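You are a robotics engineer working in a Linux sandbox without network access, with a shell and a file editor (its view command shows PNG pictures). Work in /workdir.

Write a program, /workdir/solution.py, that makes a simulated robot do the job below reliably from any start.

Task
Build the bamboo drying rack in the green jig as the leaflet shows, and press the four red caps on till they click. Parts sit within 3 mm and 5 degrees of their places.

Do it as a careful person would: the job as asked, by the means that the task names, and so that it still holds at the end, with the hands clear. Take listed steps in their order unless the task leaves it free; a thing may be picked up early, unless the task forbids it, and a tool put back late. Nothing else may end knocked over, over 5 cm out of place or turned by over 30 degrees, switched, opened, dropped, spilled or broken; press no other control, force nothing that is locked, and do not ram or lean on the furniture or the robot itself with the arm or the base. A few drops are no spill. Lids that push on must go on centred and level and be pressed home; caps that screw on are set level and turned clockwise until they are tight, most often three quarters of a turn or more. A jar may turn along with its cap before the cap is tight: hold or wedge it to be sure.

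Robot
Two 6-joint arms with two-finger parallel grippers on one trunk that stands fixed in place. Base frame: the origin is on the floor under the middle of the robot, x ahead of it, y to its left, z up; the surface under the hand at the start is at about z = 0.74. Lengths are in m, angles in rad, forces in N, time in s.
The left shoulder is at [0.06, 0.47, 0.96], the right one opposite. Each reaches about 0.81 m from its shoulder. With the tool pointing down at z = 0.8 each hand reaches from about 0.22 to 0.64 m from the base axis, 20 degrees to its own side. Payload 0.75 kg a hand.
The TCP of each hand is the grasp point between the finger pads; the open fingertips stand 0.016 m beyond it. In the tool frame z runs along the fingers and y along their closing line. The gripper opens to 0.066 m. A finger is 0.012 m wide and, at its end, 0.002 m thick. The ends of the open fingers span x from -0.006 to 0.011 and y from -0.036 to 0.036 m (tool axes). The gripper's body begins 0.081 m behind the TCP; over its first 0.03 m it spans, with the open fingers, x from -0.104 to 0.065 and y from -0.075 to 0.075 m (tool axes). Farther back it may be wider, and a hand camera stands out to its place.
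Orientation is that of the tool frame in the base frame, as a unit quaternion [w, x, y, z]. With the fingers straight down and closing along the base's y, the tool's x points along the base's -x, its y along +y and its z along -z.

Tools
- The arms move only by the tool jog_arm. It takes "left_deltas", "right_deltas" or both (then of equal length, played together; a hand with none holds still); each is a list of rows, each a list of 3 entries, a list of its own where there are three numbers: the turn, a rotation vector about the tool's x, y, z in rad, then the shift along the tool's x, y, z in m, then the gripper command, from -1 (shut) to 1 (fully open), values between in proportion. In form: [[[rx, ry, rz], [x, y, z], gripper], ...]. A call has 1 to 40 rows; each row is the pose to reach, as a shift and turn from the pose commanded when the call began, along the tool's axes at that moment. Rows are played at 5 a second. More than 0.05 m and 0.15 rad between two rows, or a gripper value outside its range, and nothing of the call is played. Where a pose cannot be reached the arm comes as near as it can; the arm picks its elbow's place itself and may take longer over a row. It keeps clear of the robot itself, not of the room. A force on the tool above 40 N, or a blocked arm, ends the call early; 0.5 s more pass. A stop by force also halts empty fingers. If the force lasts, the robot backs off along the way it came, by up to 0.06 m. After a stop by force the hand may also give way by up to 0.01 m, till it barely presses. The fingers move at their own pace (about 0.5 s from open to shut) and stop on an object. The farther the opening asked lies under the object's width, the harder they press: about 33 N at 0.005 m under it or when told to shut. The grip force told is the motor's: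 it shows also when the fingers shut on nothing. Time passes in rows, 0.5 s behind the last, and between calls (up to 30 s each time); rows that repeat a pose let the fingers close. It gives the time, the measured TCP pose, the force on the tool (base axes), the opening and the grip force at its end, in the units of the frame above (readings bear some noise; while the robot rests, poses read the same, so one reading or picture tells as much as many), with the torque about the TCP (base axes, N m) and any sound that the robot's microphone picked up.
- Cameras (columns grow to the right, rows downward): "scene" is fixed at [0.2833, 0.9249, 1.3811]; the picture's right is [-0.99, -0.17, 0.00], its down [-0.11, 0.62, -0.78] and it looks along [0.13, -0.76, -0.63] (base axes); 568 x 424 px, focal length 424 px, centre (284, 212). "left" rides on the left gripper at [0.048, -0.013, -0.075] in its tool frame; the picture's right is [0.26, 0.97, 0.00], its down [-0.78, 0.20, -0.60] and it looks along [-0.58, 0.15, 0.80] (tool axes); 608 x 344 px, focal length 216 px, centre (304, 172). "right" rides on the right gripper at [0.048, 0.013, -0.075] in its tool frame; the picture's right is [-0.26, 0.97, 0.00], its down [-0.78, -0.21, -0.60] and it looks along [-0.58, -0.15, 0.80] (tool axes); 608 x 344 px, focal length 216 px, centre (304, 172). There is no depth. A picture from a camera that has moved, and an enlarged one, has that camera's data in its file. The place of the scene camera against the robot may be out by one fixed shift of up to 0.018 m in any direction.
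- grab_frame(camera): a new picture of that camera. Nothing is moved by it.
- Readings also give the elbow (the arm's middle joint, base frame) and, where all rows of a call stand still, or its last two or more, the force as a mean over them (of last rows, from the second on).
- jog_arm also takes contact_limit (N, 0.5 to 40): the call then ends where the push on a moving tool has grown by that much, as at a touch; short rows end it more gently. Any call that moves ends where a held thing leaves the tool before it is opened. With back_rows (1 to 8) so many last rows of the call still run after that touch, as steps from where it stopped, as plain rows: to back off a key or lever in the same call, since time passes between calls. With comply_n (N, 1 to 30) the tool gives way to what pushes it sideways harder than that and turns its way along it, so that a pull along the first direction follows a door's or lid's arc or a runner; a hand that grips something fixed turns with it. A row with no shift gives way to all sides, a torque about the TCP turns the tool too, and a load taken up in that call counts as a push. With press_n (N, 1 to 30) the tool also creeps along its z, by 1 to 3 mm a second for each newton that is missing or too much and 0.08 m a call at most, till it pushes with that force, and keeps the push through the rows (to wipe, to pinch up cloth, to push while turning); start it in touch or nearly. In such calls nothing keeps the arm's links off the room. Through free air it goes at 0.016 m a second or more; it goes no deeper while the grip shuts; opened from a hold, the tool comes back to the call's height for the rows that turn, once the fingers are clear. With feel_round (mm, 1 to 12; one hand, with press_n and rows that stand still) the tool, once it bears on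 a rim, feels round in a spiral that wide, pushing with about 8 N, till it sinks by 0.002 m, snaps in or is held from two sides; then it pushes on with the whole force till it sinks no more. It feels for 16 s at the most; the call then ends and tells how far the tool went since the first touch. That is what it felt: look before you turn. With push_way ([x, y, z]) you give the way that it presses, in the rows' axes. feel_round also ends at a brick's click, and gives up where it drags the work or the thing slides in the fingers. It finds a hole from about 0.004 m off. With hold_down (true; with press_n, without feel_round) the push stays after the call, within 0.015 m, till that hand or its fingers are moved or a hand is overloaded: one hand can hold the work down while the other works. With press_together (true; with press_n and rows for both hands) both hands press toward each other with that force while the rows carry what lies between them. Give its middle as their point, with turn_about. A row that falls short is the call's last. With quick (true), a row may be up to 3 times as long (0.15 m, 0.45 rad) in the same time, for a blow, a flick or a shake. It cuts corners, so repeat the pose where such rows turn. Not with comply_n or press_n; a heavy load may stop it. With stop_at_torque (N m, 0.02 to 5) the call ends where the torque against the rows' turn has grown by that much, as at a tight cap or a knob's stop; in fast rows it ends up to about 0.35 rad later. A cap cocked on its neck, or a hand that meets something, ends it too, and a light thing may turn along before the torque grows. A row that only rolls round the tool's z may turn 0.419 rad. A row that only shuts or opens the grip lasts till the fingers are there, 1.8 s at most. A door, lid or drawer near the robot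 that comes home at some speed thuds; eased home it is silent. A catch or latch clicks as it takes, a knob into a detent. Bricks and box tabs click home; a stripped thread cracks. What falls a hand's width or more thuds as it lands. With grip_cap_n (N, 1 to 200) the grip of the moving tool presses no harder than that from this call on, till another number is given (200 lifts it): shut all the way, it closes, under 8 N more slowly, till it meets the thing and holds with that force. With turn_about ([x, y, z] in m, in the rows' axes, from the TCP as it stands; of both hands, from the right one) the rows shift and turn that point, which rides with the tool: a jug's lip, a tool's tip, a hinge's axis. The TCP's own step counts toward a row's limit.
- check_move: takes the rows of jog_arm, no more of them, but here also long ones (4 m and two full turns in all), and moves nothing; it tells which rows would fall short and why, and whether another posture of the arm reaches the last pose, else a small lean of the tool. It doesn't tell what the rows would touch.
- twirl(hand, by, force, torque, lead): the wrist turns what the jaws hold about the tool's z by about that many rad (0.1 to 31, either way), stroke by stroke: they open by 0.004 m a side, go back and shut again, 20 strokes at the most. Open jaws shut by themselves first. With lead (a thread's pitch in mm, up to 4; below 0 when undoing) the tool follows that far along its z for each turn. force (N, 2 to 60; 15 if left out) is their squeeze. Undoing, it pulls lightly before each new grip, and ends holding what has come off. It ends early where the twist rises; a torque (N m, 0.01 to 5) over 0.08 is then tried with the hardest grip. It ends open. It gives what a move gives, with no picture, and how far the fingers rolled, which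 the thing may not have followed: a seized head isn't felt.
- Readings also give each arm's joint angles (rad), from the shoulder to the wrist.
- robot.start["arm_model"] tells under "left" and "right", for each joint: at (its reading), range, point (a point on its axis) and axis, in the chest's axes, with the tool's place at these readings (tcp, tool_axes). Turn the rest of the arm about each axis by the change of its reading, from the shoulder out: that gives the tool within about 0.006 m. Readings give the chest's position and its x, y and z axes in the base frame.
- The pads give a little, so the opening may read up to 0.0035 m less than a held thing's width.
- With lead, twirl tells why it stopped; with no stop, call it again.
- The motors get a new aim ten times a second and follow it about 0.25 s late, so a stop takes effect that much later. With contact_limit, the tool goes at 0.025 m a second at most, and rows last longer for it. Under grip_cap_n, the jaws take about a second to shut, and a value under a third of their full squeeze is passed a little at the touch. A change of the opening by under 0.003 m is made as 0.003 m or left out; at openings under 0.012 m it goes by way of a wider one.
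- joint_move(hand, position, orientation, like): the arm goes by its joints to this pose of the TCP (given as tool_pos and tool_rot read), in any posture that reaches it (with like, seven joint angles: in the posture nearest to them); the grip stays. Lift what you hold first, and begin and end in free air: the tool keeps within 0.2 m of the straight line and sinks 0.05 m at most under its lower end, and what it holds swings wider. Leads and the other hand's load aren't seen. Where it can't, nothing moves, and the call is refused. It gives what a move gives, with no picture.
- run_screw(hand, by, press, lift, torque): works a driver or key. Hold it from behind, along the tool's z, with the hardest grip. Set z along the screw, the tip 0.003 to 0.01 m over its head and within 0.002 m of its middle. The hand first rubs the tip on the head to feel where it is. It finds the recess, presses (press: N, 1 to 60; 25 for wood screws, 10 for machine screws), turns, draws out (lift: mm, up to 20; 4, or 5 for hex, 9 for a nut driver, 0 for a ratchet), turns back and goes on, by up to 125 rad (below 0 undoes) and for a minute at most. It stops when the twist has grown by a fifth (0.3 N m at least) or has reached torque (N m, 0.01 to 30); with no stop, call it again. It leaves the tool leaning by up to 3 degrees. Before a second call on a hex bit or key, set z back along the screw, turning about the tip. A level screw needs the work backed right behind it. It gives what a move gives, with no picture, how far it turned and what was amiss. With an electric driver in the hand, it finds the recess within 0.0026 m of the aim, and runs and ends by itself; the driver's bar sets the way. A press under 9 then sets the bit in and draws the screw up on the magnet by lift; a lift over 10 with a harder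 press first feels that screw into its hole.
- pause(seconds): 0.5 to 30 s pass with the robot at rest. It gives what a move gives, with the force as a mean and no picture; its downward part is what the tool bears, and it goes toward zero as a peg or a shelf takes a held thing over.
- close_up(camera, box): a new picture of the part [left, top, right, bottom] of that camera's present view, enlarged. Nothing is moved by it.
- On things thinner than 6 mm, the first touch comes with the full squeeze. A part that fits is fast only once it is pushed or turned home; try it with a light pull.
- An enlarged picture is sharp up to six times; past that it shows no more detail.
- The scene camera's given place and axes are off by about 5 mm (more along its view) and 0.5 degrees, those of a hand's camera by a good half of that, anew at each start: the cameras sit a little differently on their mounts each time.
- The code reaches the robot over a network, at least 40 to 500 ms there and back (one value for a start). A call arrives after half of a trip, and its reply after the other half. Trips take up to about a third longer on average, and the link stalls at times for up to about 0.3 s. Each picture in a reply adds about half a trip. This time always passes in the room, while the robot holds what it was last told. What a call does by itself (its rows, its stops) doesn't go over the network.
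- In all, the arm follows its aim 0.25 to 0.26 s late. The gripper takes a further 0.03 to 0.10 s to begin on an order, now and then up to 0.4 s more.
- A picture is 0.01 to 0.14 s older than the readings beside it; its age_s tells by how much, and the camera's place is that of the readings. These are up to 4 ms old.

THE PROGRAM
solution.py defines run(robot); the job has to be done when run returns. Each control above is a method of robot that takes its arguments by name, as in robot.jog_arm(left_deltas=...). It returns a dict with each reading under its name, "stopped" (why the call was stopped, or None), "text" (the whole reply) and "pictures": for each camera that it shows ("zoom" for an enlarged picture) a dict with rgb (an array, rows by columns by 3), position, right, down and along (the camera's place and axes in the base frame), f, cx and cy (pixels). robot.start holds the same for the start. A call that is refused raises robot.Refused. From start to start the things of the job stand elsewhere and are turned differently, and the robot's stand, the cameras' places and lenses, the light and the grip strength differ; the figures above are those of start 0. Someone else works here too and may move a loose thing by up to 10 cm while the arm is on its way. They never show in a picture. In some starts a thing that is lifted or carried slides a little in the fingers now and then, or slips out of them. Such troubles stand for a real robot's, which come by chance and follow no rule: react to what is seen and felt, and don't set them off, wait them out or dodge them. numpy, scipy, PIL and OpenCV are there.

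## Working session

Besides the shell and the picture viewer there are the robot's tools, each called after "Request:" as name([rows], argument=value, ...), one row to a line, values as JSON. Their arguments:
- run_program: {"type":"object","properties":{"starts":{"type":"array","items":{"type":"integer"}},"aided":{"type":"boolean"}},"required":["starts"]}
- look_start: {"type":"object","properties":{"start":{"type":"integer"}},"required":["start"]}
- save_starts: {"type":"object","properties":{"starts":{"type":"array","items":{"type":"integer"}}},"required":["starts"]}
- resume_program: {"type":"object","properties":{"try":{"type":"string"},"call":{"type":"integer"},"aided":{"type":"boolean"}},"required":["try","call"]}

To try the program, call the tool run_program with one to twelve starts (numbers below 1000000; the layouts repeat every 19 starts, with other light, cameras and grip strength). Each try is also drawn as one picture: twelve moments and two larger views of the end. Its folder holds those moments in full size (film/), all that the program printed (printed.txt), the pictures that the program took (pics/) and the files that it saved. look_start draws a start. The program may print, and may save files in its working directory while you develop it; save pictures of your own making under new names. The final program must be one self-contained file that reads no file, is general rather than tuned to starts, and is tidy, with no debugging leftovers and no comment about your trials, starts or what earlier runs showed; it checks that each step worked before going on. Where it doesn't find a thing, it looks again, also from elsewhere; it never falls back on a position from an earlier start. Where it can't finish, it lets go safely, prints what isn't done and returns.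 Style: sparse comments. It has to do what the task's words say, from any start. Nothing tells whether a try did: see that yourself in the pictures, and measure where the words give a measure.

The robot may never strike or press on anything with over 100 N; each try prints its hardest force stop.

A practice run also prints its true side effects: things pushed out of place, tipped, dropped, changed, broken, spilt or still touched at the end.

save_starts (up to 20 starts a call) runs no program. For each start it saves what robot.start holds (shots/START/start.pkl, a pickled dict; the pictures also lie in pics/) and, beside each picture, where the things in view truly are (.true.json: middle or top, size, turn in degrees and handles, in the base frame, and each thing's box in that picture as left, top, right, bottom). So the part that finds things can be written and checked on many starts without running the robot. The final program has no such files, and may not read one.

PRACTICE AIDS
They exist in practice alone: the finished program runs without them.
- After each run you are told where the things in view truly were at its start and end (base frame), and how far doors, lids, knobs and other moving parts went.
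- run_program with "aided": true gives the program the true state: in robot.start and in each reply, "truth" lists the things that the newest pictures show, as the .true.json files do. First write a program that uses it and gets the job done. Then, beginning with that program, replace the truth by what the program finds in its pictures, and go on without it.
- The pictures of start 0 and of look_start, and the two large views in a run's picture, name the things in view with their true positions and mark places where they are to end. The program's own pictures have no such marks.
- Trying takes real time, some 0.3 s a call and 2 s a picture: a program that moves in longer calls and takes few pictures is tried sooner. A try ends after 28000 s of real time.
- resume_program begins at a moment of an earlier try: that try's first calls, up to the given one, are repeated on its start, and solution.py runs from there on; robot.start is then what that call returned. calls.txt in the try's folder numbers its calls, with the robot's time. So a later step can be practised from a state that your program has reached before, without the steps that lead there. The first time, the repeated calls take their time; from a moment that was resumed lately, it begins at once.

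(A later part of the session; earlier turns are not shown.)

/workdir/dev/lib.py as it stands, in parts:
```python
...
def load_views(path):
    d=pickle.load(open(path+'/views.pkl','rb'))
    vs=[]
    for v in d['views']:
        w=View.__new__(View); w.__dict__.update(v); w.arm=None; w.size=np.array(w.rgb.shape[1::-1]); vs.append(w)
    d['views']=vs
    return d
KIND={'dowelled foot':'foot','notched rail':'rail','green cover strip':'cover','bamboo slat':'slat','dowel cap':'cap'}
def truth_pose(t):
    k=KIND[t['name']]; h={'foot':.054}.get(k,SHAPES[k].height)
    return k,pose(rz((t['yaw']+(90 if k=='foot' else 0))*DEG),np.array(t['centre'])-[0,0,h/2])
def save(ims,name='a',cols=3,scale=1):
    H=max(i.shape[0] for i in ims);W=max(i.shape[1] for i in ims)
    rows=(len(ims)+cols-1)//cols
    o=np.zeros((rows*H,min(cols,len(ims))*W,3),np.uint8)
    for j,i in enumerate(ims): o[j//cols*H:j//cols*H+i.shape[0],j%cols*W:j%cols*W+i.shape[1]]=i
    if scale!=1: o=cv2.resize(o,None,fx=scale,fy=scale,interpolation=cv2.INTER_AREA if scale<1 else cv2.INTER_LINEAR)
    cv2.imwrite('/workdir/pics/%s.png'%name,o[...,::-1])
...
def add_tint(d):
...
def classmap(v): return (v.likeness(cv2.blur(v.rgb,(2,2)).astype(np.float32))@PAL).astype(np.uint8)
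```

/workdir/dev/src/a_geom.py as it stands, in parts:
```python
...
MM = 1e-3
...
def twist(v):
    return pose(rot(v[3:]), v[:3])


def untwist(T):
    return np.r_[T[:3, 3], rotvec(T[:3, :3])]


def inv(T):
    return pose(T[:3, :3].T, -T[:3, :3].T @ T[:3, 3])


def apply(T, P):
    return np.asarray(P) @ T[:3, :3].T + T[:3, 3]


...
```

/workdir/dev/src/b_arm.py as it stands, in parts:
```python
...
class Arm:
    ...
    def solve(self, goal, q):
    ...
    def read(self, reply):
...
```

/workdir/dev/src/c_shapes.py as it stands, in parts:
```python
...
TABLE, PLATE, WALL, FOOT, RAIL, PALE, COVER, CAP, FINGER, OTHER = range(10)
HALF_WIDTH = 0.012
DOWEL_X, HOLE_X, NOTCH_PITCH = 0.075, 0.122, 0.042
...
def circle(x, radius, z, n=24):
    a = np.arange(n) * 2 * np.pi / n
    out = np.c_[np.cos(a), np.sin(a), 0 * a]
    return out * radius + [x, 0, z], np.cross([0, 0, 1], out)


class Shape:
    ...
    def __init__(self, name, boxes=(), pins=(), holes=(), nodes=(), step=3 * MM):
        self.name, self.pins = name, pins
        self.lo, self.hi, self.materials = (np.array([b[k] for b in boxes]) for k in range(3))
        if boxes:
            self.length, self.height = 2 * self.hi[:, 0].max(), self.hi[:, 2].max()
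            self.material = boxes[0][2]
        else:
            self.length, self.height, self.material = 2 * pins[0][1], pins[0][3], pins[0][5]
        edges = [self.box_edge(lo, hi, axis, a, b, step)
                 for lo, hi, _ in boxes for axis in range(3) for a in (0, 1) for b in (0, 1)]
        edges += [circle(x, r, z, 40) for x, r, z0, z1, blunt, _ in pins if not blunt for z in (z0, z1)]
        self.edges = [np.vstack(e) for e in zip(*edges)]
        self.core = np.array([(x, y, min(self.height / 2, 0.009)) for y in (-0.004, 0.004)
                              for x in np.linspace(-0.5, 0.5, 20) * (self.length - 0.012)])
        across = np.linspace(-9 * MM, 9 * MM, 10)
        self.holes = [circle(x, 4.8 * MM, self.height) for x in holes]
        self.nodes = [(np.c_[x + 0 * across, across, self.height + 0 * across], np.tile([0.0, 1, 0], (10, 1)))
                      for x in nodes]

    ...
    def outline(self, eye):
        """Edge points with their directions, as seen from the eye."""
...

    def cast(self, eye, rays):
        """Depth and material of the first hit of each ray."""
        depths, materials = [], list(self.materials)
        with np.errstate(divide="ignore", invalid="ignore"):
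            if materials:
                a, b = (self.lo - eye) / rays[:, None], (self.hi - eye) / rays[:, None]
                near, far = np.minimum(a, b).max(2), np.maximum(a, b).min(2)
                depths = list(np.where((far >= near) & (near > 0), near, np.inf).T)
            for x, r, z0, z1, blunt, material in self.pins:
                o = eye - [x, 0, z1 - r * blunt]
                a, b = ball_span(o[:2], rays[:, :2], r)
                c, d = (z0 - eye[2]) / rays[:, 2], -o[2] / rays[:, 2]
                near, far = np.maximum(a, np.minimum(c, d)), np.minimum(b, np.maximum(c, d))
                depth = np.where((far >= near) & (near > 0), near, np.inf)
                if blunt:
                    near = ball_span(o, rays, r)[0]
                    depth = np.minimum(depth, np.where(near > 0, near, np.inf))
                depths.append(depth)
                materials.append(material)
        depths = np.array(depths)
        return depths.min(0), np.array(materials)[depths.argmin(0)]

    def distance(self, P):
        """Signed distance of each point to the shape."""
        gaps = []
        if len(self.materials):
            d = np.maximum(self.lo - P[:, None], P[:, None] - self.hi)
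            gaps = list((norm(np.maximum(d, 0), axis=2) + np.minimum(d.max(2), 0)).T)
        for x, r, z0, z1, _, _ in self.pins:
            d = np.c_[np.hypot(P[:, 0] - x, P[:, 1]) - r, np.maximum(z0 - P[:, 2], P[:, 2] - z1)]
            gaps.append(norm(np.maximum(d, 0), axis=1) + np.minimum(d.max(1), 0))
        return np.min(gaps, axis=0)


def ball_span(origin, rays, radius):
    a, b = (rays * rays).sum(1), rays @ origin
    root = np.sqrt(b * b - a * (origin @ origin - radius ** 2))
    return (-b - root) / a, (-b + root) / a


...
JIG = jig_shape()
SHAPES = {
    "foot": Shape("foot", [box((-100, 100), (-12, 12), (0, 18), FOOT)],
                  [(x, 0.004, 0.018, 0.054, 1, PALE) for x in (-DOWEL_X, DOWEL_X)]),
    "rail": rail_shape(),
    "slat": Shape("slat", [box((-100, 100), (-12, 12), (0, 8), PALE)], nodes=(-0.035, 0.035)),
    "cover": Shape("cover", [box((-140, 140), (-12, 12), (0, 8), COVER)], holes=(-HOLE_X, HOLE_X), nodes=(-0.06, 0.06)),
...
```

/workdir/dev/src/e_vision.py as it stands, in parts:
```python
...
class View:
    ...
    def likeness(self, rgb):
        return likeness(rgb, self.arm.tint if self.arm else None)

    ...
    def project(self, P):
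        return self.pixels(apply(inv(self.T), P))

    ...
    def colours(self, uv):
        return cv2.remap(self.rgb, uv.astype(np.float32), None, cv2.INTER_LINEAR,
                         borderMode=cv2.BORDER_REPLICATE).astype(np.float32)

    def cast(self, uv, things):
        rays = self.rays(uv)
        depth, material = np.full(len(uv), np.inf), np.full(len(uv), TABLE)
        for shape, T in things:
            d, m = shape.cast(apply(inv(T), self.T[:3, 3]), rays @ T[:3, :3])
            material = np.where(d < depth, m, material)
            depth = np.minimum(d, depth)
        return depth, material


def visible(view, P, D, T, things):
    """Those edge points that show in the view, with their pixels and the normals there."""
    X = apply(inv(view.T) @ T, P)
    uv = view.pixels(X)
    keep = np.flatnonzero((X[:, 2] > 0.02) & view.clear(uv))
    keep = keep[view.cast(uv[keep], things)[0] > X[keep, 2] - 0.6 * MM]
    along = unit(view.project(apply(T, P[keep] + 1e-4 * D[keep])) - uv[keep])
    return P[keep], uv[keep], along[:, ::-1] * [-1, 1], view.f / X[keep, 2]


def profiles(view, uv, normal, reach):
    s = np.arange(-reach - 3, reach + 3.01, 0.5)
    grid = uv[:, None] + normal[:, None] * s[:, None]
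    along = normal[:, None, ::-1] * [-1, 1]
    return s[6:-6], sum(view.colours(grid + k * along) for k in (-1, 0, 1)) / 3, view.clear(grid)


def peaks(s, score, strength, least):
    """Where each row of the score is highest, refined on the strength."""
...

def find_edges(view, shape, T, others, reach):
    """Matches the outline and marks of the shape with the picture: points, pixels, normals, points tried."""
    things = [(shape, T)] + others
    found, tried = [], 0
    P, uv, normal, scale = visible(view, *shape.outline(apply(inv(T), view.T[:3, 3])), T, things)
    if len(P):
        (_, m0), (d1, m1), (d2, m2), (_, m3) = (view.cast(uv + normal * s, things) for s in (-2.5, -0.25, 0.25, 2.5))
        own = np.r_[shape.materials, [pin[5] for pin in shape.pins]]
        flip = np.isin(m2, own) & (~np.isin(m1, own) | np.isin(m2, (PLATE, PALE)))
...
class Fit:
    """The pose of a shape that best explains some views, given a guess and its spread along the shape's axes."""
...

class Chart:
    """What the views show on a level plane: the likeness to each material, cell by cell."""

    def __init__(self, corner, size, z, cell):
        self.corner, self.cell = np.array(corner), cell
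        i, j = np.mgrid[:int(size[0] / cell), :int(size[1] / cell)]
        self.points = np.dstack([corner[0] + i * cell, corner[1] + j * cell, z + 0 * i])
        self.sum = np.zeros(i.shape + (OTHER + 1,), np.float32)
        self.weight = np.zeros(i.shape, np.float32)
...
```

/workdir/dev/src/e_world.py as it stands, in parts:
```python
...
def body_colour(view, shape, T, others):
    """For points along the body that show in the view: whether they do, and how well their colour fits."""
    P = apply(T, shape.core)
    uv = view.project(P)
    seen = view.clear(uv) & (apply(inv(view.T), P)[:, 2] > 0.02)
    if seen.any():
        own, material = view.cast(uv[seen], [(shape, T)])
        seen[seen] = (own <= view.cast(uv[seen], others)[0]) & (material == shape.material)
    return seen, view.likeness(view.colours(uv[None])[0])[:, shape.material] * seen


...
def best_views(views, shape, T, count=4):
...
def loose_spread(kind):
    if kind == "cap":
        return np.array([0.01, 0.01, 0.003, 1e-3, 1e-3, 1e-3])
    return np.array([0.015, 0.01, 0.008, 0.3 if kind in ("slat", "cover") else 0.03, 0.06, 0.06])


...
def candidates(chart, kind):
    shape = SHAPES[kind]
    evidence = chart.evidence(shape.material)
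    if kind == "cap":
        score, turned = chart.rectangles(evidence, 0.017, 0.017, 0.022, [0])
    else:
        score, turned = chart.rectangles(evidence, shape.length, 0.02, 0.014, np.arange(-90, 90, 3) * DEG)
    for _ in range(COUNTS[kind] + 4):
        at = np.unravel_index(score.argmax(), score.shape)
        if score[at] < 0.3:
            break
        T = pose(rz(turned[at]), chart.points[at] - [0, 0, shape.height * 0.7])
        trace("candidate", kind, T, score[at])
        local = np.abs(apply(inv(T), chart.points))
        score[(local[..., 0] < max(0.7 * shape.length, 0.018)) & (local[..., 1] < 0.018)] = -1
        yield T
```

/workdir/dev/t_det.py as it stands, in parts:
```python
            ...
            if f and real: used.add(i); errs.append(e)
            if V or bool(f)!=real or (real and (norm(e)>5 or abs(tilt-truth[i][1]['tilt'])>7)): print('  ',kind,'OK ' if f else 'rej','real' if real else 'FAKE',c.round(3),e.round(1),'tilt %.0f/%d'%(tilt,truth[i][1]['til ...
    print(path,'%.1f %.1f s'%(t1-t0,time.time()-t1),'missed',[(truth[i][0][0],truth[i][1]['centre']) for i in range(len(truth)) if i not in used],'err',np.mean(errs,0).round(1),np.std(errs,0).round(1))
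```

```bash
cd /workdir && sed -i 's/ or (real and (norm(e)>5 or abs/ or (real and (norm(e)>12 or abs/' dev/t_det.py && python dev/t_det.py 'runs/01[01]_start*' | cut -c1-170
```

```text
   slat OK  real [0.397 0.095 0.759] [-0.4 -5.4  2.8] tilt 22/0 sc 0.84 share 0.95 sup 518 shown 1.00 col 0.98
   slat OK  real [ 0.385 -0.066  0.754] [-1.8 -3.5 -2.1] tilt 53/0 sc 0.76 share 0.71 sup 244 shown 0.95 col 0.86
   slat OK  FAKE [0.714 0.152 0.755] [316.5  51.9  -1.3] tilt 47/0 sc 0.46 share 0.58 sup 388 shown 1.00 col 0.94
   slat OK  FAKE [0.791 0.058 0.749] [369.9  53.1  -6.8] tilt 4/0 sc 0.45 share 0.62 sup 276 shown 1.00 col 0.87
   cover OK  real [0.439 0.689 0.759] [ 4.1 -3.5  2.7] tilt 10/0 sc 0.87 share 0.88 sup 623 shown 1.00 col 0.89
runs/010_start4 0.6 5.2 s missed [] err [ 2.  -5.4  0.5] [2.5 1.4 1.6]
   rail rej real [0.393 0.358 0.75 ] [  9.8 -10.9   2.2] tilt 0/0 sc 0.41 share 0.65 sup 655 shown 1.00 col 0.45
   slat OK  real [ 0.378 -0.094  0.757] [ 0.4 -5.4  1.2] tilt 24/0 sc 0.84 share 0.89 sup 370 shown 1.00 col 0.91
   slat OK  FAKE [0.683 0.327 0.751] [310.3 354.   -5.2] tilt 22/0 sc 0.49 share 0.52 sup 300 shown 1.00 col 0.78
   slat OK  FAKE [0.646 0.112 0.755] [273.2 139.   -0.8] tilt 53/0 sc 0.47 share 0.54 sup 425 shown 1.00 col 0.89
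   cover OK  real [0.397 0.548 0.756] [ 9.5 -4.7  0.1] tilt 9/0 sc 0.88 share 0.98 sup 586 shown 1.00 col 0.91
   cover OK  real [0.397 0.436 0.745] [ 7.8 -4.7  1.3] tilt 12/0 sc 0.76 share 0.88 sup 534 shown 1.00 col 0.90
   cap OK  FAKE [ 0.254 -0.392  0.751] [-249.9 -165.2    1.7] tilt 0/0 sc 0.57 share 0.53 sup 76 shown 1.00 col 0.51
runs/011_start0 0.5 3.8 s missed [('rail', [0.383, 0.369, 0.748])] err [ 2.1 -5.9  0.2] [3.7 1.4 1. ]
   slat OK  real [ 0.407 -0.304  0.763] [2.  3.7 6.7] tilt 21/0 sc 0.73 share 0.93 sup 414 shown 1.00 col 0.78
   cover OK  real [0.428 0.441 0.758] [-6.8  4.4  2.5] tilt 17/0 sc 0.81 share 0.88 sup 483 shown 1.00 col 0.86
   cap rej real [ 0.528 -0.175  0.751] [1.4 5.8 1.9] tilt 0/0 sc 0.95 share 0.49 sup 114 shown 1.00 col 0.91
   cap OK  FAKE [ 0.311 -0.436  0.752] [-239.4 -139.8    3.2] tilt 0/0 sc 0.59 share 0.57 sup 82 shown 1.00 col 0.53
   cap OK  FAKE [ 0.312 -0.403  0.754] [-238.5 -106.8    4.8] tilt 0/0 sc 0.59 share 0.65 sup 89 shown 1.00 col 0.68
runs/011_start1 0.5 4.1 s missed [('cap', [0.527, -0.181, 0.749])] err [0.1 4.8 1.5] [4.1 1.3 2. ]
   slat OK  real [ 0.412 -0.205  0.759] [ 2.3 -1.1  3.4] tilt 21/0 sc 0.89 share 0.79 sup 320 shown 1.00 col 0.98
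   slat OK  real [ 0.408 -0.097  0.761] [ 3.1 -0.7  5. ] tilt 12/0 sc 0.81 share 0.75 sup 311 shown 1.00 col 0.94
   cap OK  FAKE [ 0.308 -0.355  0.753] [-262.3 -164.4    4.4] tilt 0/0 sc 0.63 share 0.53 sup 106 shown 1.00 col 0.80
runs/011_start10 0.5 4.1 s missed [] err [ 3.  -0.7  1.4] [1.6 1.  1.8]
   foot rej real [0.565 0.133 0.767] [ 1.7  6.9 -0.1] tilt 0/0 sc 0.44 share 0.34 sup 294 shown 1.00 col 0.59
   slat OK  real [ 0.4   -0.198  0.755] [-4.6  2.3 -1. ] tilt 10/0 sc 0.85 share 0.52 sup 254 shown 1.00 col 0.79
   slat OK  real [ 0.402 -0.089  0.757] [-3.   2.6  1.3] tilt 23/0 sc 0.83 share 0.85 sup 475 shown 1.00 col 0.96
   slat OK  real [ 0.379 -0.309  0.755] [-1.2  2.7 -0.8] tilt 23/0 sc 0.80 share 0.94 sup 513 shown 1.00 col 0.70
   cover OK  real [0.43  0.442 0.755] [-4.9  5.3 -0.6] tilt 13/0 sc 0.89 share 0.83 sup 687 shown 1.00 col 0.83
   cap OK  FAKE [ 0.305 -0.404  0.75 ] [-292.2 -140.9    1.5] tilt 0/0 sc 0.61 share 0.57 sup 105 shown 1.00 col 0.67
runs/011_start11 0.5 3.6 s missed [('foot', [0.563, 0.126, 0.767])] err [-2.8  3.6 -1.4] [1.6 1.3 2.1]
   slat OK  real [ 0.408 -0.253  0.754] [-0.3 -2.  -1.9] tilt 14/0 sc 0.90 share 0.78 sup 329 shown 1.00 col 0.87
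   slat OK  real [ 0.423 -0.3    0.755] [-0.9 -3.  -0.9] tilt 20/0 sc 0.87 share 0.90 sup 411 shown 1.00 col 0.93
runs/011_start12 0.5 3.0 s missed [] err [ 0.  -1.6 -1.4] [1.2 1.4 1. ]
   rail rej real [0.41  0.477 0.752] [ 1.3 -1.6  4. ] tilt 0/0 sc 0.43 share 0.69 sup 627 shown 1.00 col 0.48
   slat OK  real [ 0.422 -0.156  0.76 ] [-2.  -2.5  3.9] tilt 20/0 sc 0.89 share 0.82 sup 385 shown 1.00 col 0.98
   slat OK  real [ 0.383 -0.094  0.761] [-1.8 -1.8  4.6] tilt 20/0 sc 0.85 share 0.88 sup 457 shown 1.00 col 0.96
   slat OK  real [ 0.415 -0.041  0.759] [-1.3 -1.9  3.3] tilt 22/0 sc 0.82 share 0.97 sup 430 shown 1.00 col 0.88
   slat OK  real [0.42  0.022 0.759] [-2.1 -1.   3.4] tilt 20/0 sc 0.81 share 0.93 sup 561 shown 1.00 col 0.90
   cover OK  real [0.435 0.578 0.758] [-0.6 -1.5  2.3] tilt 7/0 sc 0.81 share 0.85 sup 461 shown 1.00 col 0.93
   cap OK  FAKE [ 0.305 -0.311  0.749] [-146.8  -24.4    0.4] tilt 0/0 sc 0.62 share 0.56 sup 109 shown 1.00 col 0.70
runs/011_start2 0.4 3.5 s missed [('rail', [0.409, 0.479, 0.748])] err [-1.3 -2.1  2.2] [1.  0.6 1.3]
   rail rej real [0.41  0.378 0.75 ] [4.6 1.5 2.2] tilt 0/0 sc 0.42 share 0.65 sup 779 shown 1.00 col 0.48
   slat OK  real [ 0.432 -0.197  0.76 ] [2.8 3.5 3.7] tilt 17/0 sc 0.81 share 0.86 sup 333 shown 1.00 col 0.93
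   slat OK  real [ 0.408 -0.305  0.759] [3.3 3.  3. ] tilt 16/0 sc 0.70 share 0.94 sup 429 shown 1.00 col 0.83
   slat OK  FAKE [0.706 0.057 0.756] [308.8 153.5  -0.1] tilt 42/0 sc 0.41 share 0.61 sup 384 shown 1.00 col 0.79
   cover OK  real [0.405 0.533 0.748] [1.  1.5 3.8] tilt 23/0 sc 0.87 share 0.79 sup 582 shown 1.00 col 0.76
   cap OK  FAKE [ 0.31  -0.404  0.75 ] [-16.6 -37.1   0.9] tilt 0/0 sc 0.59 share 0.56 sup 99 shown 1.00 col 0.70
   cap OK  FAKE [ 0.31  -0.44   0.745] [-17.3 -73.3  -3.6] tilt 0/0 sc 0.59 share 0.53 sup 84 shown 1.00 col 0.55
runs/011_start3 0.6 3.9 s missed [('rail', [0.405, 0.377, 0.748])] err [3.  3.1 1.1] [1.  0.8 2. ]
   slat OK  real [ 0.419 -0.266  0.753] [ 5.4  3.3 -2.5] tilt 26/0 sc 0.93 share 0.72 sup 434 shown 1.00 col 0.84
   slat OK  real [ 0.408 -0.209  0.751] [ 4.1  2.6 -5.4] tilt 36/0 sc 0.80 share 0.58 sup 232 shown 1.00 col 0.67
   slat OK  real [ 0.403 -0.147  0.758] [0.  6.2 1.6] tilt 25/0 sc 0.79 share 0.56 sup 211 shown 1.00 col 0.89
   slat OK  real [ 0.44  -0.335  0.755] [5.2 2.5 1.6] tilt 20/5 sc 0.64 share 0.76 sup 401 shown 1.00 col 0.81
runs/011_start5 0.6 5.5 s missed [] err [ 1.2  5.7 -1.7] [2.8 2.1 2.2]
   cap OK  FAKE [ 0.258 -0.359  0.751] [-233.7 -134.3    1.8] tilt 0/0 sc 0.61 share 0.72 sup 152 shown 1.00 col 0.81
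   cap OK  FAKE [ 0.26  -0.396  0.746] [-232.1 -170.7   -2.9] tilt 0/0 sc 0.55 share 0.61 sup 110 shown 1.00 col 0.56
runs/011_start6 0.8 3.1 s missed [] err [ 4.1 -4.4  0.1] [1.9 1.1 1.1]
   slat OK  real [ 0.365 -0.249  0.758] [ 0.7 -2.1  3.5] tilt 20/6 sc 0.83 share 0.72 sup 379 shown 1.00 col 0.92
   slat OK  real [ 0.406 -0.202  0.759] [ 1.3 -1.9  2.9] tilt 19/0 sc 0.80 share 0.82 sup 310 shown 1.00 col 0.93
   slat OK  real [ 0.446 -0.304  0.758] [-0.  -3.4  3.6] tilt 21/6 sc 0.66 share 0.97 sup 480 shown 1.00 col 0.75
   cap OK  FAKE [ 0.306 -0.407  0.753] [-232.6  -36.9    4.5] tilt 0/0 sc 0.58 share 0.57 sup 120 shown 1.00 col 0.74
runs/011_start7 0.5 3.5 s missed [] err [ 3.  -3.   0.8] [2.8 1.9 1.5]
   slat OK  real [0.413 0.057 0.752] [ 8.2  3.  -4. ] tilt 14/0 sc 0.88 share 1.00 sup 425 shown 1.00 col 0.94
   slat OK  real [0.409 0.11  0.759] [4.4 1.9 2.9] tilt 20/0 sc 0.82 share 0.96 sup 549 shown 1.00 col 0.94
   slat OK  real [ 0.396 -0.053  0.761] [4.9 1.5 4.8] tilt 19/0 sc 0.79 share 0.71 sup 254 shown 1.00 col 0.99
   slat OK  real [ 0.41  -0.106  0.761] [5.2 2.3 5.4] tilt 14/0 sc 0.78 share 0.89 sup 354 shown 1.00 col 0.91
runs/011_start8 0.5 3.1 s missed [] err [5.1 1.9 0.9] [1.3 1.8 2.9]
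   slat OK  real [ 0.407 -0.254  0.751] [ 4.2  0.4 -4.9] tilt 42/0 sc 0.86 share 0.67 sup 331 shown 1.00 col 0.90
   slat OK  real [ 0.466 -0.307  0.758] [3.2 0.3 1.6] tilt 22/7 sc 0.73 share 0.90 sup 421 shown 1.00 col 0.85
runs/011_start9 0.5 3.1 s missed [] err [ 2.6  1.5 -0.2] [1.6 0.8 1.9]
```

```bash
cd /workdir && cat >> dev/lib.py <<'E'
def overlay(view,shape,T,match=None,S=4,size=(600,340),cm=False,others=()):
    P,uv,normal,scale=visible(view,*shape.outline(apply(inv(T),view.T[:3,3])),T,[(shape,T)]+list(others))
    if not len(uv): return np.zeros((size[1],size[0],3),np.uint8)
    c=(uv.min(0)+uv.max(0))/2
    S=min(S,*(np.array(size)/(uv.max(0)-uv.min(0)+20)))
    M=np.array([[S,0,size[0]/2-S*c[0]],[0,S,size[1]/2-S*c[1]]])
    im=cv2.warpAffine(classmap(view) if cm else view.rgb,M,size,flags=cv2.INTER_CUBIC)
    for p in uv: cv2.circle(im,tuple(((M@[*p,1])*8).round().astype(int)),6,(0,255,255),-1,cv2.LINE_AA,3)
    if match is not None:
        for p in match[1]: cv2.circle(im,tuple(((M@[*p,1])*8).round().astype(int)),6,(255,0,255),-1,cv2.LINE_AA,3)
    return im
E
cat > dev/t_one.py <<'E'
exec(open('dev/lib.py').read())
def trace(k,*a):
    if k=='fit': a[0].dbg=a[1:]
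ims=[]
for spec in sys.argv[1:]:
    s,kind,x,y=spec.split(','); d=load_views(glob.glob('runs/01[01]_start'+s)[0]); add_tint(d); views=[v for v in d['views'] if v.hand]
    k,T=min((truth_pose(t) for t in d['truth'] if KIND.get(t['name'])==kind),key=lambda a:norm(a[1][:2,3]-[float(x),float(y)]))
    f=Fit(SHAPES[k],T,best_views(views,SHAPES[k],T),loose_spread(k),[(JIG,d['jig'])],(9,5,2.5,1.5))
    print(untwist(inv(T)@f.T),f.share)
    for v,m in list(zip(*f.dbg[1:]))[:3]: ims.append(overlay(v,SHAPES[k],f.T,m))
save(ims)
E
python dev/t_one.py 2,slat,.415,-.04 5,slat,.41,-.21 11,foot,.56,.13
```

```text
[-0.0013 -0.0034  0.0036 -0.3907  0.0001 -0.0045] 0.9662921348314607
[ 0.0009  0.0055  0.0046  0.2486 -0.0037  0.0013] 0.7195571955719557
[-0.0041 -0.0025 -0.0025  0.0009  0.0012 -0.0071] 0.5912653975363942
```

View /workdir/pics/a.png

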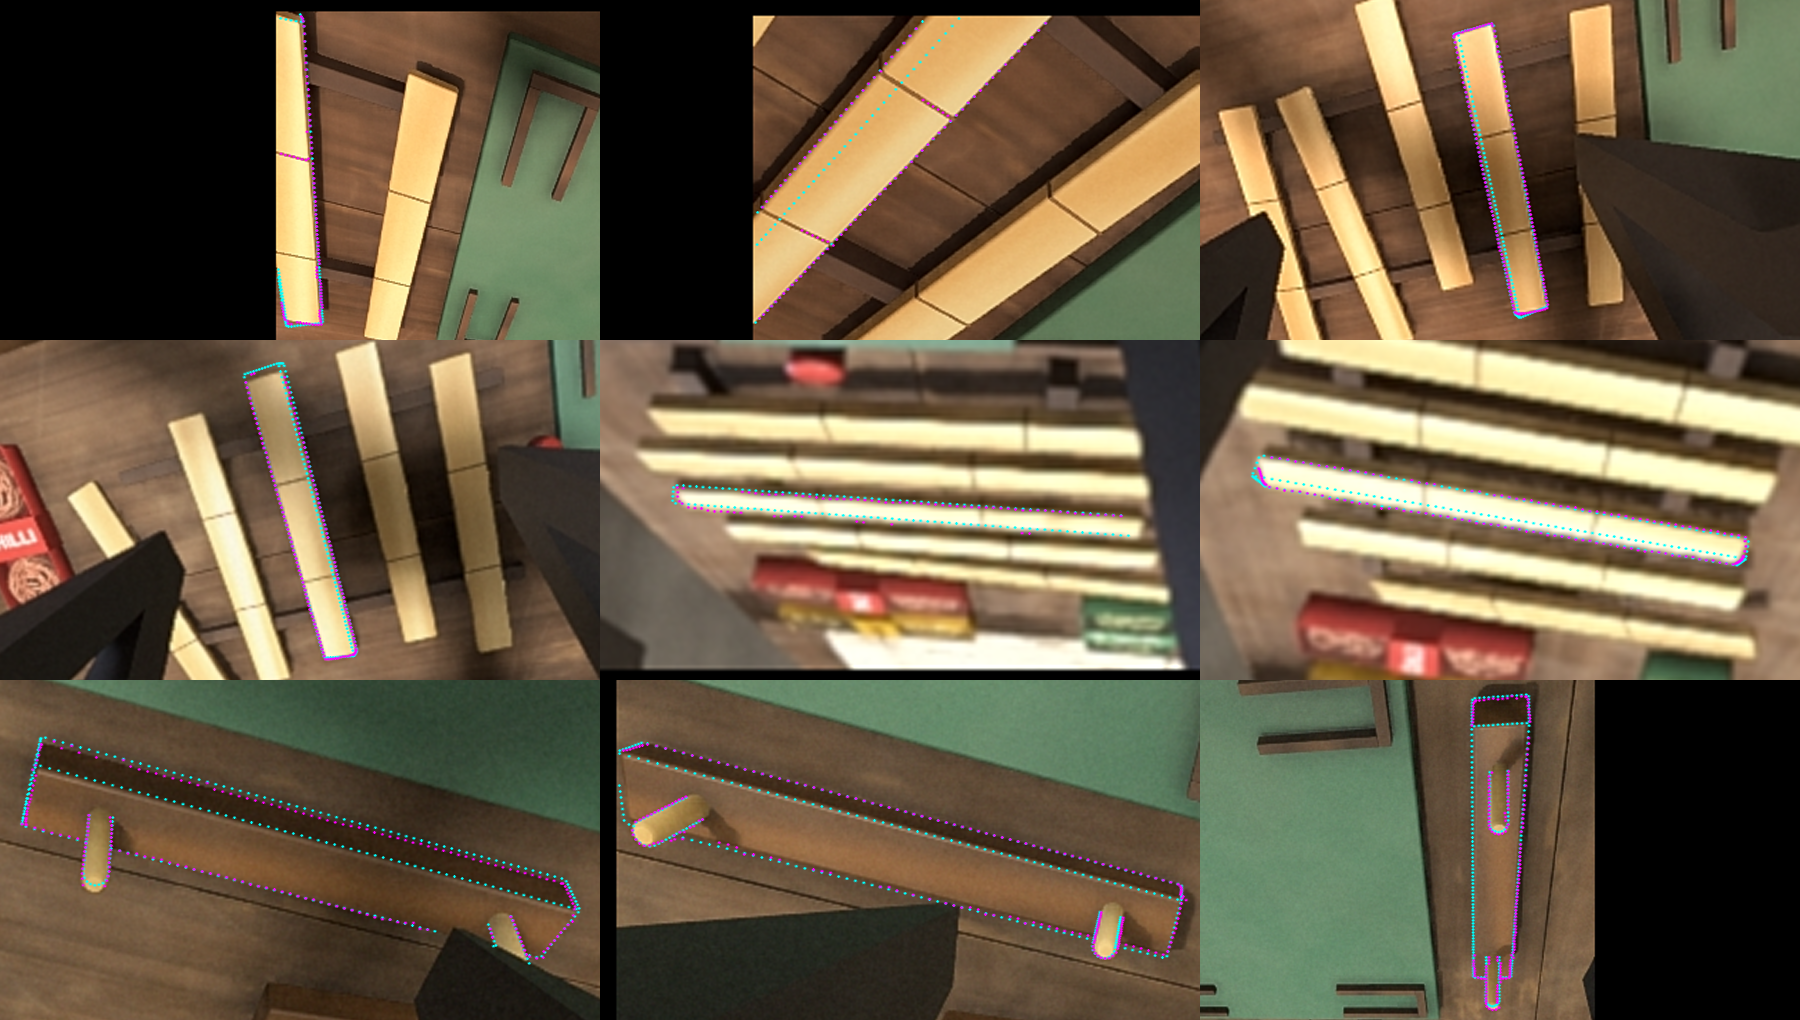

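```bash
cd /workdir && python - <<'E'
p='/workdir/dev/src/c_shapes.py'; s=open(p).read()
a=s.index("    def cast(self, eye, rays):"); b=s.index("    def distance(self, P):")
s=s[:a]+'''    def cast(self, eye, rays, up):
        """Depth and material of the first hit of each ray, and whether that is a steep face, which lies in shade."""
        depths, shaded, materials = [], [], list(self.materials)
        with np.errstate(divide="ignore", invalid="ignore"):
            if materials:
                a, b = (self.lo - eye) / rays[:, None], (self.hi - eye) / rays[:, None]
                entry = np.minimum(a, b)
                near, far = entry.max(2), np.maximum(a, b).min(2)
                depths = list(np.where((far >= near) & (near > 0), near, np.inf).T)
                shaded = list(np.take_along_axis(-np.sign(rays) * up < 0.55, entry.argmax(2), 1).T)
            for x, r, z0, z1, blunt, material in self.pins:
                o = eye - [x, 0, z1 - r * blunt]
                a, b = ball_span(o[:2], rays[:, :2], r)
                c, d = (z0 - eye[2]) / rays[:, 2], -o[2] / rays[:, 2]
                near, far = np.maximum(a, np.minimum(c, d)), np.minimum(b, np.maximum(c, d))
                depth = np.where((far >= near) & (near > 0), near, np.inf)
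                if blunt:
                    near = ball_span(o, rays, r)[0]
                    depth = np.minimum(depth, np.where(near > 0, near, np.inf))
                depths.append(depth)
                shaded.append(np.zeros(len(rays), bool))
                materials.append(material)
        first, each = np.argmin(depths, axis=0), np.arange(len(rays))
        return np.array(depths)[first, each], np.array(materials)[first], np.array(shaded)[first, each]

'''+s[b:]
open(p,'w').write(s)

p='/workdir/dev/src/e_vision.py'; s=open(p).read()
a=s.index("    def cast(self, uv, things):"); b=s.index("def visible(")
s=s[:a]+'''    def cast(self, uv, things):
        """What each pixel should show: its depth, and its material plus SHADED on a steep face."""
        rays = self.rays(uv)
        depth, face = np.full(len(uv), np.inf), np.full(len(uv), TABLE)
        for shape, T in things:
            eye, local = apply(inv(T), self.T[:3, 3]), rays @ T[:3, :3]
            near = np.flatnonzero(shape.may_hit(eye, local))
            if len(near):
                d, material, shaded = shape.cast(eye, local[near], T[2, :3])
                face[near] = np.where(d < depth[near], material + SHADED * shaded, face[near])
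                depth[near] = np.minimum(d, depth[near])
        return depth, face


'''+s[b:]
a=s.index("def find_edges("); b=s.index("class Chart:")
s=s[:a]+'''def match_outline(view, shape, T, things, reach):
    P, uv, normal, scale = visible(view, *shape.outline(apply(inv(T), view.T[:3, 3])), T, things)
    if not len(P):
        return P, uv, normal, np.zeros(0, bool)
    pixels = int(np.clip(reach * np.median(scale), 3, 45))
    offsets = np.array([-pixels - 2.5, -2.5, -0.25, 0.25, 2.5, pixels + 2.5])
    probes = (uv + normal * offsets[:, None, None]).reshape(-1, 2)
    depth, face = (a.reshape(6, -1) for a in view.cast(probes, things))
    own = np.abs(depth - view.f / scale) < 0.7 * MM + 3 / scale
    rank = own * (1 + (face < SHADED) + 2 * np.isin(face, (PLATE, PALE)))
    rank[(face == PLATE) & (shape is JIG)] = 5
    flip = rank[3] > rank[2]
    face, normal = np.where(flip, face[::-1], face), np.where(flip[:, None], -normal, normal)
    inner, outer = face[2], face[3]
    crease = outer == inner + SHADED
    keep = (inner != outer) & (face[1] == inner) & (rank[2:4].max(0) > 0) & (inner != TABLE)
    keep &= (inner < SHADED) | (face[0] == inner) & (outer != inner - SHADED)
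    keep &= np.where(crease, P[:, 2] > shape.height - MM, face[4] % SHADED == outer % SHADED)
    keep &= view.clear(uv + 3 * normal) & view.clear(uv - 3 * normal)
    P, uv, normal, inner, crease = P[keep], uv[keep], normal[keep], inner[keep], crease[keep]
    if not len(P):
        return P, uv, normal, np.zeros(0, bool)
    s, colour, clear = profiles(view, uv, normal, pixels)
    like = view.likeness(colour)
    mine = np.take_along_axis(like, inner[:, None, None] % SHADED, 2)[..., 0]
    light = np.log(colour[..., 1] + 10)
    slope = norm(colour[:, 8:-4] - colour[:, 4:-8], axis=2) / (norm(colour[:, 6:-6], axis=2) + 30)
    darker = np.clip((light[:, 1:-11] - light[:, 11:-1]) / 0.4, 0, 1) * crease[:, None]
    differs = np.maximum(1 - mine[:, 11:-1], darker) - like[:, 11:-1, FINGER]
    fits = mine[:, 1:-11] * differs * clear[:, 1:-11] * clear[:, 11:-1]
    at, good = peaks(s, np.sqrt(slope) * fits * (fits > 0.15), slope, 0.04)
    use = good | (inner < SHADED)
    return P[use], (uv + normal * at[:, None])[use], normal[use], good[use]


def match_mark(view, mark, is_hole, T, things, reach):
    """Matches the rim of a hole or the dark line of a bamboo node."""
    P, uv, normal, scale = visible(view, *mark, T, things)
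    if len(P) < 5 or scale.min() < 1200:
        return P[:0], uv[:0], normal[:0], np.zeros(0, bool)
    if is_hole:
        middle = view.project(apply(T, mark[0].mean(0)))
        normal = normal * np.sign(((uv - middle) * normal).sum(1))[:, None]
    s, colour, clear = profiles(view, uv, normal, int(np.clip(reach * np.median(scale), 3, 20)))
    light = np.log(colour[..., 1] + 10)
    if is_hole:
        strength = light[:, 8:-4] - light[:, 4:-8]
        strength = strength * colour[:, 6:-6, 1] / colour[..., 1].max(1, keepdims=True).clip(1)
    else:
        light = cv2.GaussianBlur(light, (0, 0), max(0.8, np.median(scale) * 0.8 * MM), sigmaY=0.01)
        strength = np.minimum(light[:, :-12], light[:, 12:]) - light[:, 6:-6]
    at, good = peaks(s, strength * clear[:, 6:-6], strength, 0.08 if is_hole else 0.025)
    return P[good], (uv + normal * at[:, None])[good], normal[good], good[good]


def find_edges(view, shape, T, others, reach):
    """Points of the shape that were found in the picture, their pixels and normals, and how many were sought."""
    things = [(shape, T)] + others
    found = [match_outline(view, shape, T, things, reach)]
    if reach < 6 * MM:
        found += [match_mark(view, mark, True, T, things, reach) for mark in shape.holes]
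        found += [match_mark(view, mark, False, T, things, reach) for mark in shape.nodes]
    P, uv, normal, good = (np.concatenate(column) for column in zip(*found))
    return P[good], uv[good], normal[good], len(good)


class Fit:
    """The pose of a shape that best explains some views, given a guess and its spread along the shape's axes."""

    def __init__(self, shape, guess, views, spread, others=(), reaches=(6, 3, 1.5, 1), start=None):
        prior = np.diag(np.asarray(spread, float) ** -2)
        self.T = guess if start is None else start
        for reach in np.array(reaches) * MM:
            matches = [find_edges(view, shape, self.T, list(others), reach) for view in views]
            for step in range(5):
                H, g = prior.copy(), -prior @ untwist(inv(guess) @ self.T)
                self.information, self.support = np.zeros((6, 6)), 0
                for view, (P, uv, normal, _) in zip(views, matches):
                    M = inv(view.T) @ self.T
                    X = apply(M, P)
                    miss = ((uv - view.pixels(X)) * normal).sum(1)
                    scale = view.f / X[:, 2]
                    push = np.c_[normal, -(normal * X[:, :2]).sum(1) / X[:, 2]] * scale[:, None] @ M[:3, :3]
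                    J = np.c_[push, np.cross(P, push)]
                    noise = np.hypot(0.4, 0.15 * MM * scale)
                    width = np.maximum(1.5 * noise, reach * scale * 0.55 ** (step + 1))
                    w = 1 / (1 + (miss / width) ** 2) ** 2 / noise ** 2 / (1 + len(P) / 40)
                    self.information += J.T @ (J * w[:, None])
                    g += J.T @ (w * miss)
                    self.support += (np.abs(miss) < 2.5 * noise).sum()
                self.T = self.T @ twist(np.linalg.solve(H + self.information, g))
        self.share = self.support / max(sum(m[3] for m in matches), 1)
        self.spread = np.sqrt(np.diag(np.linalg.inv(prior + self.information)))
        trace("fit", self, shape, views, matches)


'''+s[b:]
open(p,'w').write(s)
p='/workdir/dev/src/c_shapes.py'; s=open(p).read()
s=s.replace("HALF_WIDTH = 0.012","SHADED = 16\nHALF_WIDTH = 0.012")
s=s.replace('''    def cast(self, eye, rays, up):''','''    def may_hit(self, eye, rays):
        with np.errstate(divide="ignore", invalid="ignore"):
            a, b = (self.bounds[:, None] - eye) / rays
        return np.maximum(a, b).min(1) >= np.minimum(a, b).max(1)

    def cast(self, eye, rays, up):''')
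s=s.replace('''        self.core = ''','''        ends = [(x + s * r, s * r, z) for x, r, z0, z1, _, _ in pins for s, z in ((-1, z0), (1, z1))]
        ends = np.array(ends + [corner for b in boxes for corner in b[:2]])
        self.bounds = np.array([ends.min(0), ends.max(0)])
        self.core = ''')
s=s.replace("(x, y, min(self.height / 2, 0.009))","(x, y, min(self.height, 0.018) - 0.001)")
open(p,'w').write(s)
p='/workdir/dev/src/e_world.py'; s=open(p).read()
s=s.replace("own, material = view.cast","own, face = view.cast").replace("(material == shape.material)","(face == shape.material)")
s=s.replace("    return seen, view.likeness(view.colours(uv[None])[0])[:, shape.material] * seen","    like = view.likeness(view.colours(uv[None])[0])\n    glare = 0.6 * like[:, PALE] if shape.material == RAIL else 0\n    return seen, (like[:, shape.material] + glare) * seen")
s=s.replace("if score[at] < 0.3:",'if score[at] < (0.7 if kind == "cap" else 0.3):')
open(p,'w').write(s)
E
python dev/t_one.py 2,slat,.415,-.04 5,slat,.41,-.21 3,rail,.405,.377; python dev/t_det.py 'runs/01[01]_start*' | cut -c1-170
```

```text
[ 0.0001 -0.0017 -0.0006  0.0336 -0.0115 -0.01  ] 0.8958333333333334
[ 0.0005  0.0049  0.0011 -0.0824  0.0024 -0.008 ] 0.7471910112359551
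[ 0.0036  0.0034 -0.0011  0.0402 -0.0054  0.001 ] 0.5267629566694987
   slat OK  FAKE [0.713 0.152 0.755] [316.3  51.8  -1.3] tilt 45/0 sc 0.46 share 0.96 sup 260 shown 1.00 col 0.96
   slat OK  FAKE [0.786 0.057 0.755] [365.3  51.9  -0.7] tilt 4/0 sc 0.45 share 0.53 sup 239 shown 0.90 col 0.82
runs/010_start4 0.8 5.6 s missed [] err [ 2.2 -5.5 -0.7] [2.4 1.5 1. ]
   foot OK  FAKE [ 0.195 -0.31   0.802] [-317.9 -298.1   35.5] tilt 3/0 sc 0.34 share 0.54 sup 174 shown 0.93 col 0.50
runs/011_start0 0.7 5.2 s missed [] err [ 2.9 -5.8 -1.1] [4.  1.6 1.7]
   slat OK  real [ 0.369 -0.192  0.755] [ 2.5  3.4 -1.2] tilt 7/0 sc 0.81 share 0.78 sup 277 shown 1.00 col 0.93
   cover OK  real [0.428 0.442 0.757] [-6.8  5.   1.1] tilt 8/0 sc 0.81 share 0.73 sup 404 shown 1.00 col 0.86
   cap rej real [ 0.528 -0.175  0.751] [1.4 5.8 1.9] tilt 0/0 sc 0.95 share 0.46 sup 94 shown 1.00 col 0.95
runs/011_start1 0.8 5.2 s missed [('cap', [0.527, -0.181, 0.749])] err [-0.   4.8  0.2] [4.  1.6 1.3]
   foot rej real [0.456 0.423 0.769] [ 7.2 -1.4  2.2] tilt 0/0 sc 0.33 share 0.59 sup 379 shown 1.00 col 0.37
   rail rej real [0.417 0.357 0.752] [ 5.2 -4.4  3.6] tilt 0/0 sc 0.41 share 0.36 sup 413 shown 0.85 col 0.63
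   slat OK  real [ 0.406 -0.098  0.757] [ 1.  -2.   0.7] tilt 7/0 sc 0.81 share 0.79 sup 392 shown 1.00 col 0.95
   slat OK  real [ 0.421 -0.299  0.75 ] [ 3.6 -0.9 -1. ] tilt 9/17 sc 0.57 share 0.69 sup 312 shown 1.00 col 0.62
runs/011_start10 0.7 5.5 s missed [('foot', [0.449, 0.424, 0.767]), ('rail', [0.412, 0.361, 0.748])] err [ 3.6 -1.3 -0.1] [1.7 1.  1.5]
   foot rej real [0.565 0.133 0.767] [ 1.7  6.9 -0.1] tilt 0/0 sc 0.44 share 0.32 sup 278 shown 1.00 col 0.71
   slat OK  real [ 0.4   -0.264  0.76 ] [-1.7  2.2  3.5] tilt 26/0 sc 0.90 share 0.66 sup 260 shown 1.00 col 0.98
   slat OK  real [ 0.379 -0.309  0.756] [-1.3  3.1 -0.4] tilt 21/0 sc 0.80 share 0.80 sup 358 shown 1.00 col 0.87
   cover OK  real [0.43  0.443 0.755] [-5.2  5.6 -0.5] tilt 17/0 sc 0.89 share 0.72 sup 522 shown 1.00 col 0.77
runs/011_start11 0.8 5.0 s missed [('foot', [0.563, 0.126, 0.767])] err [-2.5  3.4 -1.3] [1.7 1.2 1.9]
runs/011_start12 0.9 5.0 s missed [] err [ 0.  -1.7 -2. ] [1.2 1.4 0.9]
   foot rej real [ 0.668 -0.186  0.77 ] [-13.7  -4.6   2.6] tilt 0/0 sc 0.34 share 0.64 sup 93 shown 0.00 col 0.00
runs/011_start2 0.7 3.1 s missed [] err [-1.3 -2.1  0.8] [0.8 0.7 1. ]
   slat OK  real [ 0.432 -0.198  0.756] [ 3.1  2.7 -0.5] tilt 7/0 sc 0.81 share 0.95 sup 336 shown 1.00 col 0.93
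   slat OK  FAKE [0.724 0.052 0.75 ] [326.9 148.7  -5.7] tilt 48/0 sc 0.41 share 0.53 sup 298 shown 1.00 col 0.77
runs/011_start3 0.5 4.1 s missed [] err [ 3.   3.1 -0.6] [1.  0.7 1.9]
   slat OK  real [ 0.419 -0.265  0.76 ] [5.5 3.7 3.6] tilt 28/0 sc 0.93 share 0.74 sup 363 shown 1.00 col 0.97
   slat OK  real [ 0.424 -0.094  0.755] [ 0.8  6.2 -1. ] tilt 23/0 sc 0.82 share 0.70 sup 410 shown 1.00 col 0.97
   slat OK  real [ 0.404 -0.147  0.757] [0.5 6.3 1.3] tilt 8/0 sc 0.79 share 0.71 sup 382 shown 1.00 col 0.91
   slat OK  FAKE [0.732 0.182 0.748] [309.5 281.6  -7.9] tilt 32/0 sc 0.43 share 0.62 sup 229 shown 0.93 col 0.98
runs/011_start5 0.5 3.3 s missed [] err [ 1.4  5.9 -1.7] [2.9 1.9 2.1]
   slat OK  real [ 0.442 -0.29   0.748] [ 3.9 -2.7 -4.5] tilt 28/50 sc 0.46 share 0.92 sup 459 shown 1.00 col 0.58
runs/011_start6 0.5 2.6 s missed [] err [ 4.3 -4.2 -0.7] [1.7 1.2 1.6]
   slat OK  real [ 0.364 -0.249  0.754] [ 0.3 -2.3  0.3] tilt 14/6 sc 0.83 share 0.69 sup 317 shown 1.00 col 0.92
   slat OK  real [ 0.407 -0.203  0.757] [ 1.6 -2.5  1. ] tilt 11/0 sc 0.80 share 0.85 sup 341 shown 1.00 col 0.93
runs/011_start7 0.5 2.9 s missed [] err [ 2.9 -3.  -0.1] [2.7 1.8 1.2]
   slat OK  real [ 0.414 -0.005  0.756] [ 8.7 -5.5 -0.4] tilt 33/0 sc 0.36 share 0.73 sup 102 shown 0.62 col 0.70
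   cover OK  real [0.436 0.652 0.756] [ 3.2  3.5 -0.4] tilt 7/0 sc 0.84 share 0.89 sup 479 shown 1.00 col 0.90
runs/011_start8 0.5 2.9 s missed [('cap', [0.323, -0.162, 0.749])] err [5.1 1.6 0.2] [1.7 2.  1. ]
   slat OK  real [ 0.407 -0.254  0.75 ] [ 4.1 -0.1 -6.1] tilt 47/0 sc 0.86 share 0.66 sup 320 shown 1.00 col 0.97
   slat OK  real [ 0.411 -0.2    0.757] [2.9 0.7 1.3] tilt 13/0 sc 0.79 share 0.86 sup 271 shown 1.00 col 0.98
runs/011_start9 0.6 2.6 s missed [] err [ 2.6  1.4 -0.8] [1.4 0.7 1.7]
```

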